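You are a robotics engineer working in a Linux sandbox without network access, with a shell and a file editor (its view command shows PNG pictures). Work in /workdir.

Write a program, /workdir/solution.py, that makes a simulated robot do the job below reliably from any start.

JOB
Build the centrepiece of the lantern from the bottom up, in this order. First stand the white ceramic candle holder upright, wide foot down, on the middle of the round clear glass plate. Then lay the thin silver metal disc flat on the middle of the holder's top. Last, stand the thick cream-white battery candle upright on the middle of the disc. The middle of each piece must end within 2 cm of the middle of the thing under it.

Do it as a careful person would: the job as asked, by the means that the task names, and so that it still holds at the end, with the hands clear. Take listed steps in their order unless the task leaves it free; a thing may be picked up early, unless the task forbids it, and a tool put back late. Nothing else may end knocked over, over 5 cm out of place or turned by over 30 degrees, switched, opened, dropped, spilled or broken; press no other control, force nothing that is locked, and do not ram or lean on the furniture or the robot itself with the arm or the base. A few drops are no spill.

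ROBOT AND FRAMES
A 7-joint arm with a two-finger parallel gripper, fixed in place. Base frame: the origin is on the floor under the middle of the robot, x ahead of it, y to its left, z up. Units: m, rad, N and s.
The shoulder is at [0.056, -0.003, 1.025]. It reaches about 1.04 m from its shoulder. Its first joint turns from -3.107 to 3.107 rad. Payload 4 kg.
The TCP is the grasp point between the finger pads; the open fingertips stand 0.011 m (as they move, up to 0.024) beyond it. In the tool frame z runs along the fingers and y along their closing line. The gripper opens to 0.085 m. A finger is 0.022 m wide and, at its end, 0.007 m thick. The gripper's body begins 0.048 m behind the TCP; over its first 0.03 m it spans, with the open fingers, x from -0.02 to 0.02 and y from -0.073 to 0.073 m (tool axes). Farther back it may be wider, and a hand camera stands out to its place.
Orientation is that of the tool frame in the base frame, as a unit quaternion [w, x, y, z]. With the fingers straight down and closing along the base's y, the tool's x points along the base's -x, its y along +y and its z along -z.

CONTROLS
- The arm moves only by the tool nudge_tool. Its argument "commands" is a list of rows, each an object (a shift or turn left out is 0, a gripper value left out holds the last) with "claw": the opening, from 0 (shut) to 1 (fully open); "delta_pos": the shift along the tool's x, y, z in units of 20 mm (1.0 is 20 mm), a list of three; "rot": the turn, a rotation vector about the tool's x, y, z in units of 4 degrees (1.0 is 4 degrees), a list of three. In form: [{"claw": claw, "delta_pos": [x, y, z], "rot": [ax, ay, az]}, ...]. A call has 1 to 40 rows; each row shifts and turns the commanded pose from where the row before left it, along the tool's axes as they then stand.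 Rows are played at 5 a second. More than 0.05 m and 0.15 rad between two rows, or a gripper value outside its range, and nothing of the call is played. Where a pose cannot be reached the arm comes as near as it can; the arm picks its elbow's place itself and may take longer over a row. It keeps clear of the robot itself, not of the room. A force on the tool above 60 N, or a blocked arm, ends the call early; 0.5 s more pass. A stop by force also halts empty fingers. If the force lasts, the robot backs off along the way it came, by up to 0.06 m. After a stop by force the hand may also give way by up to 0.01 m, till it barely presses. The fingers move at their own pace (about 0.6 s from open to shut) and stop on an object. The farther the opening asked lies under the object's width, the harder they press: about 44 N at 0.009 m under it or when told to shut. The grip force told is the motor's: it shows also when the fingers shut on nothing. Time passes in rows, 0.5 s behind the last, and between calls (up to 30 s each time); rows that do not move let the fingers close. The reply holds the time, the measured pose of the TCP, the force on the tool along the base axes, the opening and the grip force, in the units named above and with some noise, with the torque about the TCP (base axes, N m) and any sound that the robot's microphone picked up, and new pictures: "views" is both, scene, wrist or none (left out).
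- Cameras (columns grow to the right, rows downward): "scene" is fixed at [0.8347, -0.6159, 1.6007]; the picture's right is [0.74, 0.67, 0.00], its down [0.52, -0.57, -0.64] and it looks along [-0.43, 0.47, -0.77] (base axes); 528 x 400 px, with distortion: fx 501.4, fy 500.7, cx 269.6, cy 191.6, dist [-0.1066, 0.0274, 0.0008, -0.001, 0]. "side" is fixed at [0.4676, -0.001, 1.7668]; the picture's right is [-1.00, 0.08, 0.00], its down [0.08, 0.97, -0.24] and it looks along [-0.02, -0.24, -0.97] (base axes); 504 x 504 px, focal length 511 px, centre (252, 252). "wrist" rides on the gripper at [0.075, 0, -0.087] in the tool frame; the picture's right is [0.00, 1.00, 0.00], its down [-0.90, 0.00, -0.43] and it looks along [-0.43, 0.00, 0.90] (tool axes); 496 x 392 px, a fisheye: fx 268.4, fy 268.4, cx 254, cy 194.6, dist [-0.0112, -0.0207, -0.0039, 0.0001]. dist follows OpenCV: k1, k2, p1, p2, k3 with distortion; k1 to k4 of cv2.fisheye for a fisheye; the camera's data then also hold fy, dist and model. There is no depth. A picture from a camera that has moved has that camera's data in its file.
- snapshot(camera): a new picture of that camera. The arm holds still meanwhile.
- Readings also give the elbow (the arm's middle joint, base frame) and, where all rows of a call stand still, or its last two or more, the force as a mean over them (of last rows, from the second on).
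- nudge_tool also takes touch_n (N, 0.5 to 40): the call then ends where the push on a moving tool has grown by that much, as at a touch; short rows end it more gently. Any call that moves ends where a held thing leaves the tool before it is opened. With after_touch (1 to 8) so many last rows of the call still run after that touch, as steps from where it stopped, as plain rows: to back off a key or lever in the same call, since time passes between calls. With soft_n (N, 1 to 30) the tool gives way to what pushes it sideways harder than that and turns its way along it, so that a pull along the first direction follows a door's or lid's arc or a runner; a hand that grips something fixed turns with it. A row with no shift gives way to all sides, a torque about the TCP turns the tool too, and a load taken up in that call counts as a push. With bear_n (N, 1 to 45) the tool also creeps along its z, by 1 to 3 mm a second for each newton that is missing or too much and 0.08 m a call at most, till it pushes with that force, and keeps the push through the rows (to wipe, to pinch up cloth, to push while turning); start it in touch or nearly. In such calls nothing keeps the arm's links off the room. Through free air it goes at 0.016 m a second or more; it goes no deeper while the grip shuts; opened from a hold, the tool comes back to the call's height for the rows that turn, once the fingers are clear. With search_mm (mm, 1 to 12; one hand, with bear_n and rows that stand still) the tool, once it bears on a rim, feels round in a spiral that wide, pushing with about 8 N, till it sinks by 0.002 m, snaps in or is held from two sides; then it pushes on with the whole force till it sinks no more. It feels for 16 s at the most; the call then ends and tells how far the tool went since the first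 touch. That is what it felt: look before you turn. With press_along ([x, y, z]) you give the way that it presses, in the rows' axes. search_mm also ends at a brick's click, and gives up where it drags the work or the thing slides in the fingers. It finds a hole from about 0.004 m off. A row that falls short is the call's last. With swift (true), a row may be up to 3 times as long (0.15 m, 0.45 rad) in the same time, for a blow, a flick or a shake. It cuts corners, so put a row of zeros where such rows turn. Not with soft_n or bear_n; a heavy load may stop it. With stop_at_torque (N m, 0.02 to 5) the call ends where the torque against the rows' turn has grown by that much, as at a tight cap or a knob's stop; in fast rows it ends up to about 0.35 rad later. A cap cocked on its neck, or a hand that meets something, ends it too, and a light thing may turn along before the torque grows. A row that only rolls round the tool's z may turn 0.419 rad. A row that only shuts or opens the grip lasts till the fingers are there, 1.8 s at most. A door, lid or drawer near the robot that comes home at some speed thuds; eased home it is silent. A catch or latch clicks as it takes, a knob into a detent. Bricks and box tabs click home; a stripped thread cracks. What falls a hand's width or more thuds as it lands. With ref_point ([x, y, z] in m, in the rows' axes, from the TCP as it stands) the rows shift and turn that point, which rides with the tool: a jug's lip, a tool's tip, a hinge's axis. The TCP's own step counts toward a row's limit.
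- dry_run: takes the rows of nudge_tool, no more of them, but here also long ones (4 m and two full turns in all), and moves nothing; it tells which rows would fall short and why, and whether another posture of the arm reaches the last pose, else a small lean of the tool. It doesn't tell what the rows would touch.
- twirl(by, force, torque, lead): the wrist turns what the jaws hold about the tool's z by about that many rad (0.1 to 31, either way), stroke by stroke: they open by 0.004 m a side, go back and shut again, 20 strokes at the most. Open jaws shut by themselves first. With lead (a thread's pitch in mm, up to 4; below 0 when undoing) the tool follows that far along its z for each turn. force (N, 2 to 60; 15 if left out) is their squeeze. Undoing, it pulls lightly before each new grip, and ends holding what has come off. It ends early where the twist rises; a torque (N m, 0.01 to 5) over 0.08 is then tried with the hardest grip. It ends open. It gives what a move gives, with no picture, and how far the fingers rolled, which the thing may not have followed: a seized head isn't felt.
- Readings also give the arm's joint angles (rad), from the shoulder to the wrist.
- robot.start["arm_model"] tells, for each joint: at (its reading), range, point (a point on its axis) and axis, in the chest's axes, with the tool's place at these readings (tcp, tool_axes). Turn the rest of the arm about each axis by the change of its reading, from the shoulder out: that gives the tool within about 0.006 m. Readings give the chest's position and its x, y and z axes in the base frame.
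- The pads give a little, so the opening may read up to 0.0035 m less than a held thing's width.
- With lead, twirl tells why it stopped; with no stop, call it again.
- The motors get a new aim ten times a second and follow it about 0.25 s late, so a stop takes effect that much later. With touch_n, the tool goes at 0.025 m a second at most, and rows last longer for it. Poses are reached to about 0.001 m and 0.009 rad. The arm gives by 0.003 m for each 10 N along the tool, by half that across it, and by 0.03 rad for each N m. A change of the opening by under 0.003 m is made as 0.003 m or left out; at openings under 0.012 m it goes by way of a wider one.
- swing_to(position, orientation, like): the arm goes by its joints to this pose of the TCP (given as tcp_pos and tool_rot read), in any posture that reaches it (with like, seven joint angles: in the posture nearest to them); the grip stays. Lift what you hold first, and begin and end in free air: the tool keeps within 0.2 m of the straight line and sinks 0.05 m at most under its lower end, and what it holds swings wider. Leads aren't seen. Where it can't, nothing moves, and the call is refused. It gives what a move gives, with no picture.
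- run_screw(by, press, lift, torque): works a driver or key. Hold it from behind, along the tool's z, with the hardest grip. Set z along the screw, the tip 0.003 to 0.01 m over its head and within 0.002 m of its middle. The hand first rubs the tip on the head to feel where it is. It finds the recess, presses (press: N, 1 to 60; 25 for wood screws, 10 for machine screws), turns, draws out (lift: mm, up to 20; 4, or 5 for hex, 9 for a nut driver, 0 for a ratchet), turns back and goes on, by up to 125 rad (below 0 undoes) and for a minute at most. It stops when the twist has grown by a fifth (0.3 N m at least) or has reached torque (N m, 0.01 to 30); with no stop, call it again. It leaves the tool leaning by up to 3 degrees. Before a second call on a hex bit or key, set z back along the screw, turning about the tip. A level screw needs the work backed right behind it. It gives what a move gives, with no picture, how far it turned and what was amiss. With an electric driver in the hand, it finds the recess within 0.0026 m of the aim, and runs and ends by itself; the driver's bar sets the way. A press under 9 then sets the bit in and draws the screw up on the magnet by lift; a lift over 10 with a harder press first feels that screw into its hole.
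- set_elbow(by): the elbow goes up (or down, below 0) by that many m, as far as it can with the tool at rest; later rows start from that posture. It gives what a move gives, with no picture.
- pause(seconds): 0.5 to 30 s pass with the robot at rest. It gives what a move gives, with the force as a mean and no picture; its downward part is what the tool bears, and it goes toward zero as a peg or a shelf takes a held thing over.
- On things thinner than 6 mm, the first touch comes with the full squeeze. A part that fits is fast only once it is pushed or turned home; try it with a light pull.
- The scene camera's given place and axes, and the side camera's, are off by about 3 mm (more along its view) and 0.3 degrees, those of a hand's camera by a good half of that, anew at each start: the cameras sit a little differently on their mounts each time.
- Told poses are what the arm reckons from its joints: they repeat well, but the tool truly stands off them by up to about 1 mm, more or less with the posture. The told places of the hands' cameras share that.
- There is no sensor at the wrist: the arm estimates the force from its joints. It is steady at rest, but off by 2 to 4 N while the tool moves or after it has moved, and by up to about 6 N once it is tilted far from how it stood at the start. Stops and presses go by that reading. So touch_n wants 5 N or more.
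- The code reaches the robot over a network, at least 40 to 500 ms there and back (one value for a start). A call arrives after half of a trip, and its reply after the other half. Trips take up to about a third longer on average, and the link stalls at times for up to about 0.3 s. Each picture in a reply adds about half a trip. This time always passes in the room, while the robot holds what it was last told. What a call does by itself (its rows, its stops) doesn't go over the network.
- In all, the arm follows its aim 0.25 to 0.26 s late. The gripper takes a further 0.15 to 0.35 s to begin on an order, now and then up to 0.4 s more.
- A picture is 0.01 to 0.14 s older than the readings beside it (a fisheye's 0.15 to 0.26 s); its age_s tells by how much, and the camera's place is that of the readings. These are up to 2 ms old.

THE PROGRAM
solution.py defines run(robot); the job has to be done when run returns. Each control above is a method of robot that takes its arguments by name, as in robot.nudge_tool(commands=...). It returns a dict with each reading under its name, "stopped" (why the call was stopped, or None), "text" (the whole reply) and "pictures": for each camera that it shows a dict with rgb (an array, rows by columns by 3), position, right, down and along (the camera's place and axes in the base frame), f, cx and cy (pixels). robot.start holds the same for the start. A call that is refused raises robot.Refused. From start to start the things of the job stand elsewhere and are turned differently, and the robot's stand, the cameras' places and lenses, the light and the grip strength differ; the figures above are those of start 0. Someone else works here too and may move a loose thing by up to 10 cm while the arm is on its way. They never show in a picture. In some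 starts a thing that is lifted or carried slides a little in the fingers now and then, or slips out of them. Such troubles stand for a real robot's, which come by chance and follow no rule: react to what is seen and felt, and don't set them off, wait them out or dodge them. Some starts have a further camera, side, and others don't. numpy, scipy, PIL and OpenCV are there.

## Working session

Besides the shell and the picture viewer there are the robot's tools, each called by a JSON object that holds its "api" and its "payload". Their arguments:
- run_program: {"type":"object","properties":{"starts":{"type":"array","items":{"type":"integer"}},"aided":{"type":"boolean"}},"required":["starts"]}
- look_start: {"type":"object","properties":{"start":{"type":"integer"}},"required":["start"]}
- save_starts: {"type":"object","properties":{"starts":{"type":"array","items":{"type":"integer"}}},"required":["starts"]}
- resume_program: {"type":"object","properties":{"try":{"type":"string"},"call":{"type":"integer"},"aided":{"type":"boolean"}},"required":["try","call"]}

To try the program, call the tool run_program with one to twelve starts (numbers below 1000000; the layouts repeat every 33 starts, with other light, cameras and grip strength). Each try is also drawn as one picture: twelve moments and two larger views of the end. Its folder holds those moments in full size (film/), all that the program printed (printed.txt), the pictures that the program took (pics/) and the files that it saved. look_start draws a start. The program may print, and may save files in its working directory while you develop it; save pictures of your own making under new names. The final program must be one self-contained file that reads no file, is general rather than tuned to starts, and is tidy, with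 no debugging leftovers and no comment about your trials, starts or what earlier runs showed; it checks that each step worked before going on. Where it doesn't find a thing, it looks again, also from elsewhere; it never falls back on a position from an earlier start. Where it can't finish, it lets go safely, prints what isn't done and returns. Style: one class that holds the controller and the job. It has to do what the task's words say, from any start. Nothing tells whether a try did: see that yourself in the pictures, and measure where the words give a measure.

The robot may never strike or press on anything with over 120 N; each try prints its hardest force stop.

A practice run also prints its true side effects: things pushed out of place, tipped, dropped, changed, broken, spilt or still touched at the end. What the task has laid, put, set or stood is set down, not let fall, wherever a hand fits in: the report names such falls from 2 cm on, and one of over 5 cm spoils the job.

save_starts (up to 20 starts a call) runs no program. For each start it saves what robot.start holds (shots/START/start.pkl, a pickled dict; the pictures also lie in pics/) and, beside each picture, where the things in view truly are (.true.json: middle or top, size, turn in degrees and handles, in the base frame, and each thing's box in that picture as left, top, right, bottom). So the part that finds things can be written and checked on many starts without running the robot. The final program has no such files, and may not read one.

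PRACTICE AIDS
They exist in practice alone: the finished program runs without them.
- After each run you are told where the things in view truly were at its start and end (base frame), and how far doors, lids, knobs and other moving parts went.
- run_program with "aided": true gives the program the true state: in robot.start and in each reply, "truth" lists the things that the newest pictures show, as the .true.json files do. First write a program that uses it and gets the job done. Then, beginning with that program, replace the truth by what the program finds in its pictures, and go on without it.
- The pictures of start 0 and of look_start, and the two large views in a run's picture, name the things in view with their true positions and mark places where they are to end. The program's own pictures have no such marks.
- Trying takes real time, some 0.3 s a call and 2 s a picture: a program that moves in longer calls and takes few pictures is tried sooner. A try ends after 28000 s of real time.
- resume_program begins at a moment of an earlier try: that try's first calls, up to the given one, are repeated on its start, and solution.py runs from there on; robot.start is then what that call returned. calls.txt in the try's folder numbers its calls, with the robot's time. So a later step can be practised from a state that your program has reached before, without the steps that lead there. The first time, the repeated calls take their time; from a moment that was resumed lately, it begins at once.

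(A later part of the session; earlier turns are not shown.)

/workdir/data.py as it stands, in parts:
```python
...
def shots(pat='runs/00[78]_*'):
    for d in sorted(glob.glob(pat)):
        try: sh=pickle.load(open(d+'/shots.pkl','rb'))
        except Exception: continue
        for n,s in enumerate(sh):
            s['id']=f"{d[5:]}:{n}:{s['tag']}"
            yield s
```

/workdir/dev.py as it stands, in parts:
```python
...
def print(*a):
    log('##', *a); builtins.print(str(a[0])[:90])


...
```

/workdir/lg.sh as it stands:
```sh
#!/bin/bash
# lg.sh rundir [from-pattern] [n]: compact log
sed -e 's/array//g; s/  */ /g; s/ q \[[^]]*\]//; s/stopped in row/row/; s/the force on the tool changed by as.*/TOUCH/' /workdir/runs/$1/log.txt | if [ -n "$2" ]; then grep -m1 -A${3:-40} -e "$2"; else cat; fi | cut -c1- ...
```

{"api": "run_program", "payload": {"starts": [200,201,202,203,204,205,206,207,208,209,210,211], "aided": true}}

```text
start 200: the program ran to its end; ended at 111 s after 61 calls; force stops 0; side effects: none; picture: runs/024_start200/film.png
truly, at the start (base frame, m): candle holder middle [0.108, -0.481, 0.818], turned -113.0 degrees; round glass plate top [0.475, -0.446, 0.764], turned -45.0 degrees; metal disc middle [0.004, -0.605, 0.762], turned -164.0 degrees; battery candle middle [0.328, -0.634, 0.811], turned 156.0 degrees; metal disc top [0.004, -0.605, 0.763], turned -164.0 degrees; wooden slat middle [0.403, -0.304, 0.773], turned 56.0 degrees; adhesive tube cap middle [0.342, -0.205, 0.779], turned -54.0 degrees; craft adhesive tube middle [0.393, -0.168, 0.771], turned -54.0 degrees; round glass plate middle [0.475, -0.446, 0.762], turned -45.0 degrees; wooden slat middle [0.601, -0.368, 0.773], turned -50.0 degrees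; wooden slat middle [0.607, -0.342, 0.773], turned -50.0 degrees; wooden slat middle [0.521, -0.598, 0.773], turned 51.0 degrees; small wooden block middle [0.248, -0.679, 0.765], turned 35.0 degrees
truly, at the end (base frame, m): candle holder middle [0.477, -0.45, 0.822], turned -85.0 degrees; round glass plate top [0.475, -0.446, 0.764], turned -45.0 degrees; metal disc middle [0.479, -0.446, 0.882], turned -164.0 degrees; battery candle middle [0.481, -0.445, 0.935], turned -144.0 degrees; metal disc top [0.479, -0.446, 0.883], turned -164.0 degrees; round glass plate middle [0.475, -0.446, 0.762], turned -45.0 degrees; wooden slat middle [0.403, -0.304, 0.773], turned 56.0 degrees; wooden slat middle [0.601, -0.368, 0.773], turned -50.0 degrees; wooden slat middle [0.607, -0.342, 0.773], turned -50.0 degrees; wooden slat middle [0.521, -0.598, 0.773], turned 51.0 degrees; adhesive tube cap middle [0.342, -0.205, 0.779], turned -54.0 degrees; craft adhesive tube middle [0.393, -0.168, 0.771], turned -54.0 degrees; loaded glue stick middle [0.638, -0.751, 0.918], slid to 0.0 (shut 0.0, open 0.134); hot glue gun middle [0.603, -0.771, 0.792], turned 29.0 degrees; small wooden block middle [0.248, -0.679, 0.765], turned 35.0 degrees
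truly, parts that move: loaded glue stick slides from 0 (shut) to 134 (open) mm: 0 at the start, 0 to 0 on the way, 0 at the end; glue gun trigger turns from 0 (shut) to 20 (open) degrees: -0 at the start, -0 to -0 on the way, -0 at the end
left [] t 111

start 201: the program ran to its end; ended at 147 s after 61 calls; force stops 0; side effects: none; picture: runs/024_start201/film.png
truly, at the start (base frame, m): candle holder middle [0.426, -0.302, 0.818], turned 87.0 degrees; round glass plate top [0.601, -0.08, 0.764], turned 0.0 degrees; metal disc middle [0.338, -0.486, 0.762], turned 94.0 degrees; battery candle middle [0.575, -0.311, 0.811], turned -3.0 degrees; metal disc top [0.338, -0.486, 0.763], turned 94.0 degrees
truly, at the end (base frame, m): candle holder middle [0.606, -0.079, 0.822], turned 118.0 degrees; round glass plate top [0.601, -0.08, 0.764], turned 0.0 degrees; metal disc middle [0.607, -0.076, 0.882], turned 119.0 degrees; battery candle middle [0.607, -0.075, 0.935], turned 30.0 degrees; metal disc top [0.607, -0.076, 0.883], turned 119.0 degrees; round glass plate middle [0.601, -0.08, 0.762], turned 0.0 degrees; wooden slat middle [0.45, -0.031, 0.773], turned 101.0 degrees; wooden slat middle [0.635, 0.065, 0.773], turned -5.0 degrees; wooden slat middle [0.621, 0.087, 0.773], turned -5.0 degrees; wooden slat middle [0.741, -0.155, 0.773], turned 96.0 degrees; adhesive tube cap middle [0.337, -0.003, 0.779], turned -9.0 degrees; craft adhesive tube middle [0.346, 0.059, 0.771], turned -9.0 degrees; loaded glue stick middle [0.933, -0.18, 0.918], slid to 0.0 (shut 0.0, open 0.134); hot glue gun middle [0.921, -0.219, 0.792], turned 74.0 degrees
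truly, parts that move: loaded glue stick slides from 0 (shut) to 134 (open) mm: 0 at the start, 0 to 0 on the way, 0 at the end; battery candle button slides from 0 (shut) to 3 (open) mm: -0 at the start, -0 to -0 on the way, -0 at the end; glue gun trigger turns from 0 (shut) to 20 (open) degrees: -0 at the start, -0 to -0 on the way, -0 at the end
left [] t 147

start 202: the program ran to its end; ended at 123 s after 61 calls; force stops 0; side effects: none; picture: runs/024_start202/film.png
truly, at the start (base frame, m): candle holder middle [0.034, -0.481, 0.818], turned 77.0 degrees; round glass plate top [0.369, -0.482, 0.764], turned -45.0 degrees; metal disc middle [-0.002, -0.617, 0.762], turned -116.0 degrees; battery candle middle [0.211, -0.644, 0.811], turned 18.0 degrees; metal disc top [-0.002, -0.617, 0.763], turned -116.0 degrees
truly, at the end (base frame, m): candle holder middle [0.372, -0.481, 0.822], turned 103.0 degrees; round glass plate top [0.369, -0.482, 0.764], turned -45.0 degrees; metal disc middle [0.374, -0.479, 0.882], turned -116.0 degrees; battery candle middle [0.376, -0.478, 0.935], turned 67.0 degrees; metal disc top [0.374, -0.479, 0.883], turned -116.0 degrees; battery candle button middle [0.361, -0.514, 0.901], slid to -0.0 (shut 0.0, open 0.003); round glass plate middle [0.369, -0.482, 0.762], turned -45.0 degrees; wooden slat middle [0.297, -0.34, 0.773], turned 56.0 degrees; wooden slat middle [0.495, -0.403, 0.773], turned -50.0 degrees; wooden slat middle [0.501, -0.378, 0.773], turned -50.0 degrees; wooden slat middle [0.415, -0.633, 0.773], turned 51.0 degrees; adhesive tube cap middle [0.236, -0.24, 0.779], turned -54.0 degrees; craft adhesive tube middle [0.287, -0.203, 0.771], turned -54.0 degrees; loaded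 glue stick middle [0.532, -0.787, 0.918], slid to 0.0 (shut 0.0, open 0.134); hot glue gun middle [0.497, -0.806, 0.792], turned 29.0 degrees
truly, parts that move: battery candle button slides from 0 (shut) to 3 (open) mm: -0 at the start, -0 to -0 on the way, -0 at the end; loaded glue stick slides from 0 (shut) to 134 (open) mm: 0 at the start, 0 to 0 on the way, 0 at the end; glue gun trigger turns from 0 (shut) to 20 (open) degrees: -0 at the start, -0 to -0 on the way, -0 at the end
left [] t 123

start 203: the program ran to its end; ended at 144 s after 78 calls; force stops 0; side effects: none; picture: runs/024_start203/film.png
truly, at the start (base frame, m): candle holder middle [0.159, -0.463, 0.818], turned -137.0 degrees; round glass plate top [0.439, -0.552, 0.764], turned -45.0 degrees; metal disc middle [0.083, -0.687, 0.762], turned 7.0 degrees; battery candle middle [0.299, -0.753, 0.811], turned 135.0 degrees; metal disc top [0.083, -0.687, 0.763], turned 7.0 degrees; adhesive tube cap middle [0.307, -0.311, 0.779], turned -54.0 degrees; wooden slat middle [0.367, -0.41, 0.773], turned 56.0 degrees; craft adhesive tube middle [0.357, -0.274, 0.771], turned -54.0 degrees; round glass plate middle [0.439, -0.552, 0.762], turned -45.0 degrees
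truly, at the end (base frame, m): candle holder middle [0.443, -0.552, 0.822], turned -135.0 degrees; round glass plate top [0.439, -0.552, 0.764], turned -45.0 degrees; metal disc middle [0.446, -0.548, 0.882], turned 8.0 degrees; battery candle middle [0.448, -0.547, 0.935], turned 153.0 degrees; metal disc top [0.446, -0.548, 0.883], turned 8.0 degrees; round glass plate middle [0.439, -0.552, 0.762], turned -45.0 degrees; wooden slat middle [0.367, -0.41, 0.773], turned 56.0 degrees; wooden slat middle [0.565, -0.474, 0.773], turned -50.0 degrees; wooden slat middle [0.572, -0.448, 0.773], turned -50.0 degrees; wooden slat middle [0.486, -0.704, 0.773], turned 51.0 degrees; adhesive tube cap middle [0.307, -0.311, 0.779], turned -54.0 degrees; craft adhesive tube middle [0.357, -0.274, 0.771], turned -54.0 degrees; loaded glue stick middle [0.603, -0.857, 0.918], slid to 0.0 (shut 0.0, open 0.134); hot glue gun middle [0.568, -0.877, 0.792], turned 29.0 degrees
truly, parts that move: loaded glue stick slides from 0 (shut) to 134 (open) mm: 0 at the start, 0 to 0 on the way, 0 at the end; glue gun trigger turns from 0 (shut) to 20 (open) degrees: -0 at the start, -0 to -0 on the way, -0 at the end
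drag
left [] t 144

start 204: the program ran to its end; ended at 130 s after 61 calls; force stops 0; side effects: none; picture: runs/024_start204/film.png
truly, at the start (base frame, m): candle holder middle [0.183, -0.36, 0.818], turned 137.0 degrees; round glass plate top [0.439, -0.482, 0.764], turned -45.0 degrees; metal disc middle [-0.003, -0.556, 0.762], turned -117.0 degrees; battery candle middle [0.309, -0.677, 0.811], turned -113.0 degrees; metal disc top [-0.003, -0.556, 0.763], turned -117.0 degrees; wooden slat middle [0.367, -0.34, 0.773], turned 56.0 degrees; adhesive tube cap middle [0.307, -0.24, 0.779], turned -54.0 degrees; round glass plate middle [0.439, -0.482, 0.762], turned -45.0 degrees; craft adhesive tube middle [0.357, -0.203, 0.771], turned -54.0 degrees; wooden slat middle [0.565, -0.403, 0.773], turned -50.0 degrees; wooden slat middle [0.572, -0.378, 0.773], turned -50.0 degrees; battery candle button middle [0.325, -0.641, 0.778], slid to -0.0 (shut 0.0, open 0.003); wooden slat middle [0.486, -0.633, 0.773], turned 51.0 degrees
truly, at the end (base frame, m): candle holder middle [0.441, -0.483, 0.822], turned 136.0 degrees; round glass plate top [0.439, -0.482, 0.764], turned -45.0 degrees; metal disc middle [0.445, -0.484, 0.882], turned -101.0 degrees; battery candle middle [0.447, -0.484, 0.935], turned -96.0 degrees; metal disc top [0.445, -0.484, 0.883], turned -101.0 degrees; round glass plate middle [0.439, -0.482, 0.762], turned -45.0 degrees; wooden slat middle [0.367, -0.34, 0.773], turned 56.0 degrees; wooden slat middle [0.565, -0.403, 0.773], turned -50.0 degrees; wooden slat middle [0.572, -0.378, 0.773], turned -50.0 degrees; wooden slat middle [0.486, -0.633, 0.773], turned 51.0 degrees; adhesive tube cap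 middle [0.307, -0.24, 0.779], turned -54.0 degrees; craft adhesive tube middle [0.357, -0.203, 0.771], turned -54.0 degrees; loaded glue stick middle [0.603, -0.787, 0.918], slid to 0.0 (shut 0.0, open 0.134); hot glue gun middle [0.568, -0.806, 0.792], turned 29.0 degrees; small wooden block middle [0.212, -0.714, 0.765], turned 35.0 degrees
truly, parts that move: battery candle button slides from 0 (shut) to 3 (open) mm: -0 at the start, -0 to -0 on the way, -0 at the end; loaded glue stick slides from 0 (shut) to 134 (open) mm: 0 at the start, 0 to 0 on the way, 0 at the end; glue gun trigger turns from 0 (shut) to 20 (open) degrees: -0 at the start, -0 to -0 on the way, -0 at the end
left [] t 130

start 205: the program ran to its end; ended at 130 s after 62 calls; force stops 0; side effects: none; picture: runs/024_start205/film.png
truly, at the start (base frame, m): candle holder middle [0.387, -0.429, 0.818], turned 12.0 degrees; round glass plate top [0.651, -0.03, 0.764], turned 0.0 degrees; metal disc middle [0.538, -0.429, 0.762], turned 108.0 degrees; battery candle middle [0.69, -0.258, 0.811], turned 47.0 degrees; metal disc top [0.538, -0.429, 0.763], turned 108.0 degrees
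truly, at the end (base frame, m): candle holder middle [0.653, -0.029, 0.822], turned 52.0 degrees; round glass plate top [0.651, -0.03, 0.764], turned 0.0 degrees; metal disc middle [0.654, -0.026, 0.882], turned 108.0 degrees; battery candle middle [0.655, -0.024, 0.935], turned 60.0 degrees; metal disc top [0.654, -0.026, 0.883], turned 108.0 degrees; round glass plate middle [0.651, -0.03, 0.762], turned 0.0 degrees; wooden slat middle [0.5, 0.019, 0.773], turned 101.0 degrees; wooden slat middle [0.685, 0.115, 0.773], turned -5.0 degrees; wooden slat middle [0.671, 0.137, 0.773], turned -5.0 degrees; wooden slat middle [0.791, -0.105, 0.773], turned 96.0 degrees; adhesive tube cap middle [0.387, 0.047, 0.779], turned -9.0 degrees; craft adhesive tube middle [0.396, 0.109, 0.771], turned -9.0 degrees; loaded glue stick middle [0.983, -0.13, 0.918], slid to 0.0 (shut 0.0, open 0.134); hot glue gun middle [0.971, -0.169, 0.792], turned 74.0 degrees; small wooden block middle [0.655, -0.355, 0.765], turned 80.0 degrees
truly, parts that move: loaded glue stick slides from 0 (shut) to 134 (open) mm: 0 at the start, 0 to 0 on the way, 0 at the end; battery candle button slides from 0 (shut) to 3 (open) mm: -0 at the start, -0 to -0 on the way, -0 at the end; glue gun trigger turns from 0 (shut) to 20 (open) degrees: -0 at the start, -0 to -0 on the way, -0 at the end
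left [] t 130

start 206: the program ran to its end; ended at 193 s after 111 calls; force stops 0; side effects: led candle tipped; led candle was dropped, not set down; picture: runs/024_start206/film.png
truly, at the start (base frame, m): candle holder middle [0.228, -0.513, 0.818], turned -58.0 degrees; round glass plate top [0.51, -0.482, 0.764], turned -45.0 degrees; metal disc middle [0.046, -0.754, 0.762], turned 38.0 degrees; battery candle middle [0.417, -0.714, 0.811], turned -45.0 degrees; metal disc top [0.046, -0.754, 0.763], turned 38.0 degrees; adhesive tube cap middle [0.378, -0.24, 0.779], turned -54.0 degrees; wooden slat middle [0.438, -0.34, 0.773], turned 56.0 degrees; craft adhesive tube middle [0.428, -0.203, 0.771], turned -54.0 degrees; round glass plate middle [0.51, -0.482, 0.762], turned -45.0 degrees
truly, at the end (base frame, m): candle holder middle [0.514, -0.481, 0.822], turned -53.0 degrees; round glass plate top [0.51, -0.482, 0.764], turned -45.0 degrees; metal disc middle [0.519, -0.476, 0.882], turned 38.0 degrees; battery candle middle [0.404, -0.629, 0.796], turned 27.0 degrees; metal disc top [0.519, -0.476, 0.883], turned 38.0 degrees; wooden slat middle [0.438, -0.34, 0.773], turned 56.0 degrees; adhesive tube cap middle [0.378, -0.24, 0.779], turned -54.0 degrees; craft adhesive tube middle [0.428, -0.203, 0.771], turned -54.0 degrees; round glass plate middle [0.51, -0.482, 0.762], turned -45.0 degrees; wooden slat middle [0.636, -0.403, 0.773], turned -50.0 degrees; wooden slat middle [0.642, -0.378, 0.773], turned -50.0 degrees
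truly, parts that move: loaded glue stick slides from 0 (shut) to 134 (open) mm: 0 at the start, 0 to 0 on the way, 0 at the end; battery candle button slides from 0 (shut) to 3 (open) mm: -0 at the start, -0 to -0 on the way, -0 at the end; glue gun trigger turns from 0 (shut) to 20 (open) degrees: -0 at the start, -0 to -0 on the way, -0 at the end; glue gun stand turns from 0 (shut) to 120 (open) degrees: -0 at the start, -0 to -0 on the way, -0 at the end
drag
Trouble with the candle: stopped in row 5: the held thing left the tool; the commanded pos
Giving up: the candle is nowhere to be seen
left ['candle'] t 193

start 207: the program ran to its end; ended at 138 s after 61 calls; force stops 0; side effects: none; picture: runs/024_start207/film.png
truly, at the start (base frame, m): candle holder middle [0.427, -0.471, 0.818], turned -179.0 degrees; round glass plate top [0.601, -0.03, 0.764], turned 0.0 degrees; metal disc middle [0.351, -0.24, 0.762], turned -80.0 degrees; battery candle middle [0.643, -0.265, 0.811], turned -47.0 degrees; metal disc top [0.351, -0.24, 0.763], turned -80.0 degrees; wooden slat middle [0.45, 0.019, 0.773], turned 101.0 degrees; round glass plate middle [0.601, -0.03, 0.762], turned 0.0 degrees; wooden slat middle [0.635, 0.115, 0.773], turned -5.0 degrees; adhesive tube cap middle [0.337, 0.047, 0.779], turned -9.0 degrees; wooden slat middle [0.621, 0.137, 0.773], turned -5.0 degrees; craft adhesive tube middle [0.346, 0.109, 0.771], turned -9.0 degrees; wooden slat middle [0.741, -0.105, 0.773], turned 96.0 degrees; small wooden block middle [0.605, -0.355, 0.765], turned 80.0 degrees; wooden finial middle [0.69, -0.36, 0.785], turned 0.0 degrees
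truly, at the end (base frame, m): candle holder middle [0.602, -0.028, 0.822], turned -141.0 degrees; round glass plate top [0.601, -0.03, 0.764], turned 0.0 degrees; metal disc middle [0.602, -0.027, 0.882], turned -81.0 degrees; battery candle middle [0.603, -0.026, 0.935], turned -25.0 degrees; metal disc top [0.602, -0.027, 0.883], turned -81.0 degrees; round glass plate middle [0.601, -0.03, 0.762], turned 0.0 degrees; wooden slat middle [0.45, 0.019, 0.773], turned 101.0 degrees; wooden slat middle [0.635, 0.115, 0.773], turned -5.0 degrees; wooden slat middle [0.621, 0.137, 0.773], turned -5.0 degrees; wooden slat middle [0.741, -0.105, 0.773], turned 96.0 degrees; adhesive tube cap middle [0.337, 0.047, 0.779], turned -9.0 degrees; craft adhesive tube middle [0.346, 0.109, 0.771], turned -9.0 degrees; loaded glue stick middle [0.933, -0.13, 0.918], slid to 0.0 (shut 0.0, open 0.134); hot glue gun middle [0.921, -0.169, 0.792], turned 74.0 degrees; small wooden block middle [0.605, -0.355, 0.765], turned 80.0 degrees
truly, parts that move: loaded glue stick slides from 0 (shut) to 134 (open) mm: 0 at the start, 0 to 0 on the way, 0 at the end; glue gun trigger turns from 0 (shut) to 20 (open) degrees: -0 at the start, -0 to -0 on the way, -0 at the end; battery candle button slides from 0 (shut) to 3 (open) mm: -0 at the start, -0 to -0 on the way, -0 at the end
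left [] t 138

start 208: the program ran to its end; ended at 150 s after 74 calls; force stops 0; side effects: none; picture: runs/024_start208/film.png
truly, at the start (base frame, m): candle holder middle [0.026, -0.68, 0.818], turned -153.0 degrees; round glass plate top [0.439, -0.482, 0.764], turned -45.0 degrees; metal disc middle [0.139, -0.485, 0.762], turned 95.0 degrees; battery candle middle [0.266, -0.633, 0.811], turned -51.0 degrees; metal disc top [0.139, -0.485, 0.763], turned 95.0 degrees
truly, at the end (base frame, m): candle holder middle [0.439, -0.483, 0.822], turned -112.0 degrees; round glass plate top [0.439, -0.482, 0.764], turned -45.0 degrees; metal disc middle [0.439, -0.483, 0.882], turned 103.0 degrees; battery candle middle [0.44, -0.481, 0.935], turned -30.0 degrees; metal disc top [0.439, -0.483, 0.883], turned 103.0 degrees; round glass plate middle [0.439, -0.482, 0.762], turned -45.0 degrees; wooden slat middle [0.367, -0.34, 0.773], turned 56.0 degrees; wooden slat middle [0.565, -0.403, 0.773], turned -50.0 degrees; wooden slat middle [0.572, -0.378, 0.773], turned -50.0 degrees; wooden slat middle [0.486, -0.633, 0.773], turned 51.0 degrees; adhesive tube cap middle [0.307, -0.24, 0.779], turned -54.0 degrees; craft adhesive tube middle [0.357, -0.203, 0.771], turned -54.0 degrees; loaded glue stick middle [0.603, -0.787, 0.918], slid to 0.0 (shut 0.0, open 0.134); hot glue gun middle [0.568, -0.806, 0.792], turned 29.0 degrees; small wooden block middle [0.212, -0.714, 0.765], turned 35.0 degrees
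truly, parts that move: loaded glue stick slides from 0 (shut) to 134 (open) mm: 0 at the start, 0 to 0 on the way, 0 at the end; battery candle button slides from 0 (shut) to 3 (open) mm: -0 at the start, -0 to -0 on the way, -0 at the end; glue gun trigger turns from 0 (shut) to 20 (open) degrees: -0 at the start, -0 to -0 on the way, -0 at the end
Trouble with the disc: the disc is not where it was
left [] t 150

start 209: the program ran to its end; ended at 193 s after 85 calls; force stops 0; side effects: none; picture: runs/024_start209/film.png
truly, at the start (base frame, m): candle holder middle [0.456, -0.235, 0.818], turned 84.0 degrees; round glass plate top [0.651, -0.03, 0.764], turned 0.0 degrees; metal disc middle [0.405, -0.493, 0.762], turned -146.0 degrees; battery candle middle [0.691, -0.254, 0.811], turned 146.0 degrees; metal disc top [0.405, -0.493, 0.763], turned -146.0 degrees; small wooden block middle [0.655, -0.355, 0.765], turned 80.0 degrees
truly, at the end (base frame, m): candle holder middle [0.648, -0.025, 0.822], turned 87.0 degrees; round glass plate top [0.651, -0.03, 0.764], turned 0.0 degrees; metal disc middle [0.645, -0.023, 0.882], turned -176.0 degrees; battery candle middle [0.646, -0.021, 0.935], turned 167.0 degrees; metal disc top [0.645, -0.023, 0.883], turned -176.0 degrees; round glass plate middle [0.651, -0.03, 0.762], turned 0.0 degrees; wooden slat middle [0.5, 0.019, 0.773], turned 101.0 degrees; wooden slat middle [0.685, 0.115, 0.773], turned -5.0 degrees; wooden slat middle [0.671, 0.137, 0.773], turned -5.0 degrees; wooden slat middle [0.791, -0.105, 0.773], turned 96.0 degrees; adhesive tube cap middle [0.387, 0.047, 0.779], turned -9.0 degrees; craft adhesive tube middle [0.396, 0.109, 0.771], turned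 -9.0 degrees; loaded glue stick middle [0.983, -0.13, 0.918], slid to 0.0 (shut 0.0, open 0.134); small wooden block middle [0.655, -0.355, 0.765], turned 80.0 degrees; hot glue gun middle [0.971, -0.169, 0.792], turned 74.0 degrees
truly, parts that move: loaded glue stick slides from 0 (shut) to 134 (open) mm: 0 at the start, 0 to 0 on the way, 0 at the end; glue gun trigger turns from 0 (shut) to 20 (open) degrees: -0 at the start, -0 to -0 on the way, -0 at the end
Trouble with the disc: stopped in row 15: the held thing left the tool; the commanded pose
left [] t 192

start 210: the program ran to its end; ended at 133 s after 61 calls; force stops 0; side effects: none; picture: runs/024_start210/film.png
truly, at the start (base frame, m): candle holder middle [0.424, -0.292, 0.818], turned -98.0 degrees; round glass plate top [0.651, -0.03, 0.764], turned 0.0 degrees; metal disc middle [0.458, -0.487, 0.762], turned -137.0 degrees; battery candle middle [0.631, -0.254, 0.811], turned 5.0 degrees; metal disc top [0.458, -0.487, 0.763], turned -137.0 degrees
truly, at the end (base frame, m): candle holder middle [0.655, -0.028, 0.822], turned -82.0 degrees; round glass plate top [0.651, -0.03, 0.764], turned 0.0 degrees; metal disc middle [0.654, -0.028, 0.882], turned -137.0 degrees; battery candle middle [0.658, -0.026, 0.935], turned 27.0 degrees; metal disc top [0.654, -0.028, 0.883], turned -137.0 degrees; round glass plate middle [0.651, -0.03, 0.762], turned 0.0 degrees; wooden slat middle [0.5, 0.019, 0.773], turned 101.0 degrees; wooden slat middle [0.685, 0.115, 0.773], turned -5.0 degrees; wooden slat middle [0.671, 0.137, 0.773], turned -5.0 degrees; wooden slat middle [0.791, -0.105, 0.773], turned 96.0 degrees; adhesive tube cap middle [0.387, 0.047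, 0.779], turned -9.0 degrees; craft adhesive tube middle [0.396, 0.109, 0.771], turned -9.0 degrees; loaded glue stick middle [0.983, -0.13, 0.918], slid to 0.0 (shut 0.0, open 0.134); hot glue gun middle [0.971, -0.169, 0.792], turned 74.0 degrees; small wooden block middle [0.655, -0.355, 0.765], turned 80.0 degrees
truly, parts that move: loaded glue stick slides from 0 (shut) to 134 (open) mm: 0 at the start, 0 to 0 on the way, 0 at the end; glue gun trigger turns from 0 (shut) to 20 (open) degrees: -0 at the start, -0 to -0 on the way, -0 at the end; battery candle button slides from 0 (shut) to 3 (open) mm: -0 at the start, -0 to -0 on the way, -0 at the end
left [] t 133

start 211: the program ran to its end; ended at 172 s after 81 calls; force stops 0; side effects: none; picture: runs/024_start211/film.png
truly, at the start (base frame, m): candle holder middle [0.328, -0.612, 0.818], turned 158.0 degrees; round glass plate top [0.51, -0.482, 0.764], turned -45.0 degrees; metal disc middle [0.205, -0.486, 0.762], turned 144.0 degrees; battery candle middle [0.417, -0.714, 0.811], turned -45.0 degrees; metal disc top [0.205, -0.486, 0.763], turned 144.0 degrees; craft adhesive tube middle [0.428, -0.203, 0.771], turned -54.0 degrees; adhesive tube cap middle [0.378, -0.24, 0.779], turned -54.0 degrees; wooden slat middle [0.438, -0.34, 0.773], turned 56.0 degrees; wooden slat middle [0.642, -0.378, 0.773], turned -50.0 degrees
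truly, at the end (base frame, m): candle holder middle [0.514, -0.476, 0.822], turned 174.0 degrees; round glass plate top [0.51, -0.482, 0.764], turned -45.0 degrees; metal disc middle [0.515, -0.475, 0.882], turned 140.0 degrees; battery candle middle [0.516, -0.473, 0.935], turned -24.0 degrees; metal disc top [0.515, -0.475, 0.883], turned 140.0 degrees; round glass plate middle [0.51, -0.482, 0.762], turned -45.0 degrees; wooden slat middle [0.438, -0.34, 0.773], turned 56.0 degrees; wooden slat middle [0.636, -0.403, 0.773], turned -50.0 degrees; wooden slat middle [0.642, -0.378, 0.773], turned -50.0 degrees; wooden slat middle [0.556, -0.633, 0.773], turned 51.0 degrees; adhesive tube cap middle [0.378, -0.24, 0.779], turned -54.0 degrees; craft adhesive tube middle [0.428, -0.203, 0.771], turned -54.0 degrees; loaded glue stick middle [0.674, -0.787, 0.918], slid to 0.0 (shut 0.0, open 0.134); hot glue gun middle [0.638, -0.806, 0.792], turned 29.0 degrees; small wooden block middle [0.283, -0.714, 0.765], turned 35.0 degrees
truly, parts that move: battery candle button slides from 0 (shut) to 3 (open) mm: -0 at the start, -0 to -0 on the way, -0 at the end; loaded glue stick slides from 0 (shut) to 134 (open) mm: 0 at the start, 0 to 0 on the way, 0 at the end; glue gun trigger turns from 0 (shut) to 20 (open) degrees: -0 at the start, -0 to -0 on the way, -0 at the end; glue gun stand turns from 0 (shut) to 120 (open) degrees: -0 at the start, -0 to -0 on the way, -0 at the end
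Trouble with the disc: stopped in row 5: the held thing left the tool; the commanded pose 
left [] t 172
```

```bash
cd /workdir && ./lg.sh 024_start206 "INSPECT ('candle'" 70; cat runs/024_start206/printed.txt; ls runs/024_start206 runs/024_start206/film | head -40
```

```text
INSPECT ('candle', None) {'holder': 1, 'disc': 2, 'candle': 0} [(([ 0.514, -0.481, 0.822]), 0), (([ 0.519, -0.476, 0.882]), 0), (([ 0.417, -0.714, 0.811]), 0), (([ 0.51 , -0.482, 0.762]), 0)]
 play 7 [] [ 0.394 -0.6643 1.0162 -1.1099 0.9897] F [0.8, -2.2, -0.1] w 0.0852 0.1 t 116.1 
 look #17 wrist build/find/look_over
 locate candle z0.840 [0.78, 0.27] [ 0.4196 -0.714 0.84 ] [ 2.6 -0. ]
 grips candle [(0.1, 0.0)]
 grips candle [(0.2, 0.2), (0.2, 0.0), (0.2, 0.3)]
 plan carry the candle 0.31 [([0.42,-0.714,0.815,-0.93,0.96]),([[0.42,-0.714,0.985,-0.93,0.96],[0.522,-0.474,0.985,-0.798,0.96]])]
 play 2 [] [ 0.3987 -0.6864 1.0105 -0.9261 0.9658] F [0.3, -0.8, 0.2] w 0.0852 0.1 t 117.7 
 play 5 [] [ 0.4 -0.6865 0.9092 -0.9339 0.9593] F [-0.8, -0.6, -0.2] w 0.0852 0.0 t 119.3 
 look #18 wrist corrected/confirm/confirm
 confirm candle (0.77, ([0. , 0.8]), ([2.6, 0.8])) (([ 0.417, -0.714, 0.811]), 0)
 play 10 ['touch_n'] [ 0.3985 -0.6855 0.8645 -0.9241 0.9567] F [0.8, -2.1, 1.2] w 0.0852 0.1 t 122.1 
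 look #19 wrist reach_for/confirm/confirm
 confirm candle (0.73, ([0., 0.]), ([2.6, 0.8])) (([ 0.417, -0.714, 0.811]), 0)
 play 13 ['touch_n'] [ 0.4201 -0.7134 0.8137 -0.9296 0.9593] F [0.1, -0.8, 0.2] w 0.0852 0.1 t 125.7 
 look #20 wrist stand_candle/confirm/confirm
 confirm candle (0.59, ([-0.8, -0.8]), ([ 1.8, -0. ])) (([ 0.417, -0.714, 0.811]), 0)
 play 1 [] [ 0.4198 -0.7136 0.8143 -0.9294 0.9576] F [-0.6, -0.9, 1.7] w 0.0716 30.0 t 127.2 
 play 4 [] [ 0.42 -0.7132 0.8436 -0.9298 0.9638] F [-0.3, -1.3, -0.7] w 0.0716 29.0 t 128.6 
 look #21 wrist stand_candle/candle_in_hand/candle_in_hand
 in hand [-0.2674 -2.2392 -0.1857] (([ 0.42 , -0.712, 0.837]), 1)
 play 10 [] [ 0.4271 -0.694 0.9863 -0.9237 0.9547] F [0.4, -0.5, 0.0] w 0.0624 0.0 t 130.6 row 5: the held thing left the tool; the commanded pose is ['heard: click']
## Trouble with the candle: row 5: the held thing left the tool; the commanded pose is now the measured one
 play 1 [] [ 0.427 -0.6941 0.9863 -0.9237 0.9547] F [0.6, -0.3, 0.2] w 0.0852 0.0 t 131.8 
 play 9 [] [ 0.3956 -0.6521 1.0586 -0.9237 0.9547] F [0.8, -2.4, 0.2] w 0.0852 0.1 t 134.2 
 play 7 [] [ 0.4912 -0.4573 1.0708 -0.8169 1.1288] F [-0.2, -0.7, 1.9] w 0.0852 0.1 t 136.2 
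 look #22 wrist inspect/find/look_over
 locate plate z0.764 [0.67, 0.29] [ 0.5134 -0.4802 0.764 ] [3.4 1.8]
 locate holder z0.879 [0.42, 0.0] None 
 locate disc z0.882 [0.83, 0.03] [ 0.522 -0.4741 0.882 ] [3. 1.9]
 locate candle z0.962 [0.17, 0.14] None 
INSPECT ('candle', None) {'holder': 1, 'disc': 2, 'candle': 1} [(([ 0.514, -0.481, 0.822]), 0), (([ 0.519, -0.476, 0.882]), 0), (([ 0.404, -0.629, 0.796]), 90), (([ 0.51 , -0.482, 0.762]), 0)]
 play 7 [] [ 0.3958 -0.6631 1.0147 -1.0979 1.0031] F [-0.1, -1.6, 0.7] w 0.0852 0.1 t 139.5 
 look #23 wrist build/find/look_over
 locate candle z0.840 [0.27, 0.22] None 
 look #24 scene build/find/guesses
 look #25 wrist build/find/guesses
 look #26 side build/find/guesses
 play 16 [] [-0.1364 -0.6161 1.0171 -1.8813 1.1342] F [-0.1, -0.9, -0.4] w 0.0852 0.1 t 145.4 
 look #27 wrist build/find/look_over
 locate candle z0.840 [0.11, 0.05] None 
 play 20 [] [ 0.5317 -0.5378 1.0194 -0.8483 1.1377] F [1.0, -1.1, 0.3] w 0.0852 0.0 t 151.1 
 look #28 wrist build/find/look_over
 locate candle z0.840 [0.3, 0.21] None 
 play 17 [] [ 0.0089 -0.8036 1.017 -1.6347 0.7112] F [-0.9, -1.4, -1.2] w 0.0852 0.2 t 156.2 
 look #29 wrist build/find/look_over
 locate candle z0.840 [0.33, 0.32] None 
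 play 18 [] [ 0.5183 -0.4864 1.101 -0.8187 1.1316] F [0.0, -0.9, 0.8] w 0.0852 0.1 t 161.5 
 look #30 wrist find/guesses/look_over
 play 6 [] [ 0.5344 -0.6698 1.0178 -0.9479 0.7207] F [0.4, -3.5, 1.3] w 0.0852 0.0 t 163.6 
 look #31 wrist build/find/look_over
 locate candle z0.840 [0.26, 0.25] None 
 play 8 [] [ 0.7166 -0.485 1.0122 -0.6435 0.8533] F [1.4, -1.9, -0.2] w 0.0852 0.0 t 166.1 
 look #32 wrist build/find/look_over
 locate candle z0.840 [0.27, 0.2] None 
 play 11 [] [ 0.3819 -0.342 1.1001 -0.8034 1.1323] F [0.1, -1.9, 1.2] w 0.0852 0.1 t 170.0 
 look #33 wrist find/guesses/look_over
 play 6 [] [ 0.5196 -0.4856 1.0994 -0.8125 1.1332] F [-0.3, -1.1, 0.4] w 0.0852 0.2 t 172.9 
 look #34 wrist find/guesses/look_over
 play 6 [] [ 0.534 -0.6681 1.0165 -0.9579 0.7231] F [-0.1, -0.8, -0.7] w 0.0852 0.1 t 175.2 
 look #35 wrist build/find/look_over
 locate candle z0.840 [0.26, 0.26] None 
 play 8 [] [ 0.7173 -0.4833 1.0137 -0.6321 0.8509] F [0.3, -1.8, 2.3] w 0.0852 0.0 t 177.7 
 look #36 wrist build/find/look_over
 locate candle z0.840 [0.27, 0.2] None 
 play 11 [] [ 0.3815 -0.3397 1.1003 -0.8127 1.1364] F [1.7, -0.7, 0.7] w 0.0852 0.1 t 181.0 
 look #37 wrist find/guesses/look_over
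 play 6 [] [ 0.5208 -0.4851 1.099 -0.8124 1.139 ] F [-0.2, -1.2, 1.6] w 0.0852 0.0 t 183.1 
 look #38 wrist find/guesses/look_over
 play 6 [] [ 0.5344 -0.6734 1.0167 -0.9549 0.7139] F [1.5, -1.9, -1.2] w 0.0852 0.0 t 185.2 
 look #39 wrist build/find/look_over
drag
Trouble with the candle: stopped in row 5: the held thing left the tool; the commanded pos
Giving up: the candle is nowhere to be seen
left ['candle'] t 193
runs/024_start206:
calls.txt
film
film.png
log.txt
pics
printed.txt
shots.pkl
solution.py

runs/024_start206/film:
00_0s.png
01_21s.png
02_35s.png
03_52s.png
04_64s.png
05_84s.png
06_96s.png
07_112s.png
08_126s.png
09_151s.png
10_170s.png
11_193s.png
```

View /workdir/runs/024_start206/film.png

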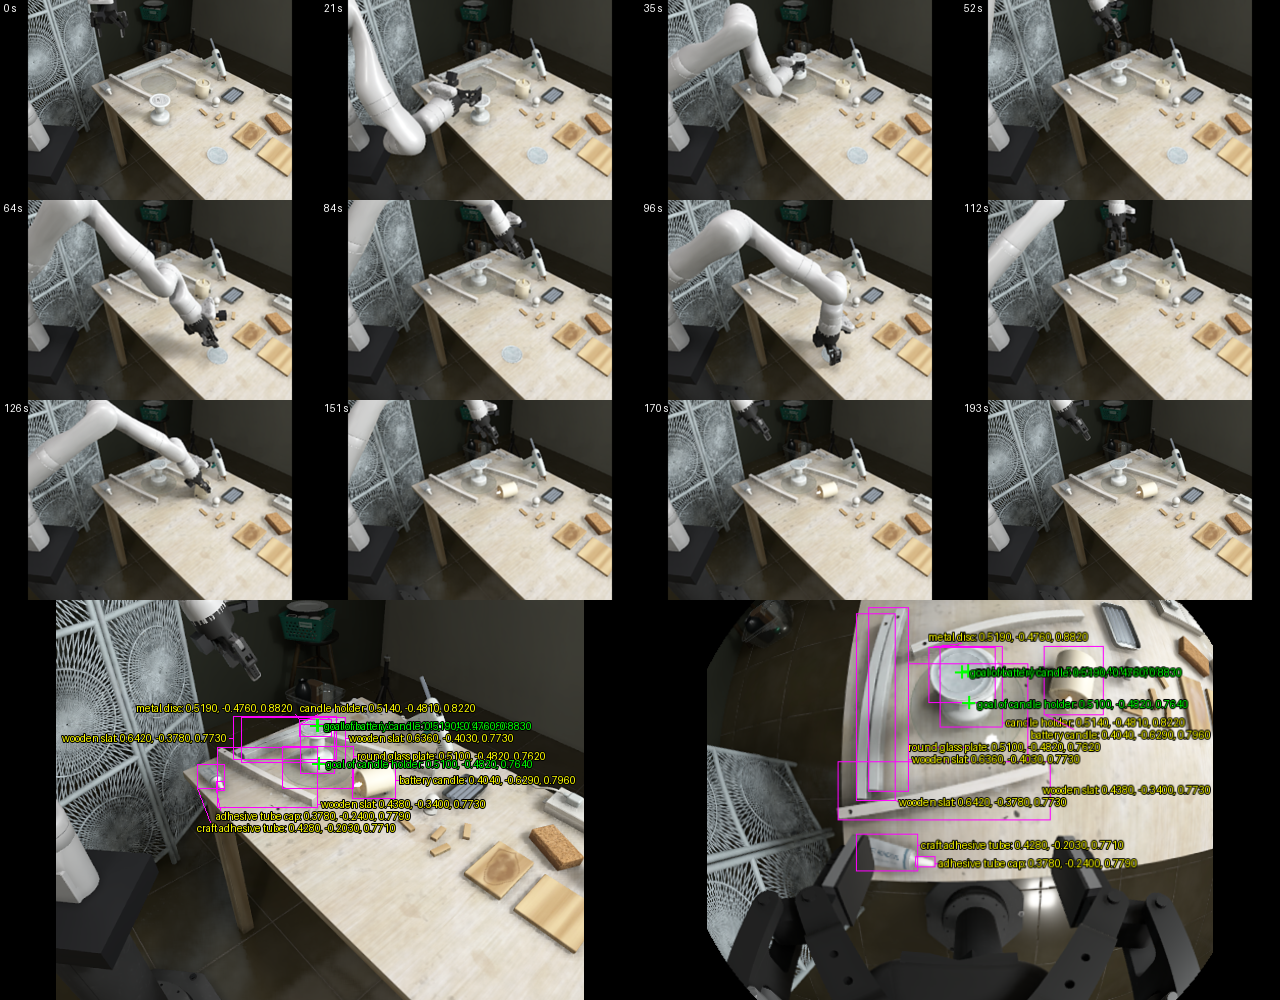

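```bash
cd /workdir && python - <<'P'
import pickle,cv2,numpy as np
sh=pickle.load(open('runs/024_start206/shots.pkl','rb'))
ims=[cv2.resize(sh[i]['pic']['rgb'][:,:,::-1],(620,490)) for i in (23,22,24,26)]
cv2.imwrite('v/a.png',np.vstack([np.hstack(ims[:2]),np.hstack(ims[2:])]))
print(sh[23]['truth']['candle'])
P
cat runs/024_start206/calls.txt | sed -n 68,80p | cut -c1-150
```

```text
{'name': 'battery candle', 'centre': [0.404, -0.629, 0.796], 'size': [0.073, 0.073, 0.103], 'yaw': 27.0, 'tilt': 90, 'foot_top_z': [0.745, 0.848], 'pos': array([ 0.404, -0.629,  0.796])}
68 127.2 s nudge_tool
69 128.6 s nudge_tool
70 128.7 s snapshot
71 130.6 s nudge_tool
72 131.8 s nudge_tool
73 134.2 s nudge_tool
74 136.2 s nudge_tool
75 136.3 s snapshot
76 139.5 s nudge_tool
77 139.6 s snapshot
78 139.9 s snapshot
79 140.1 s snapshot
80 140.3 s snapshot
```

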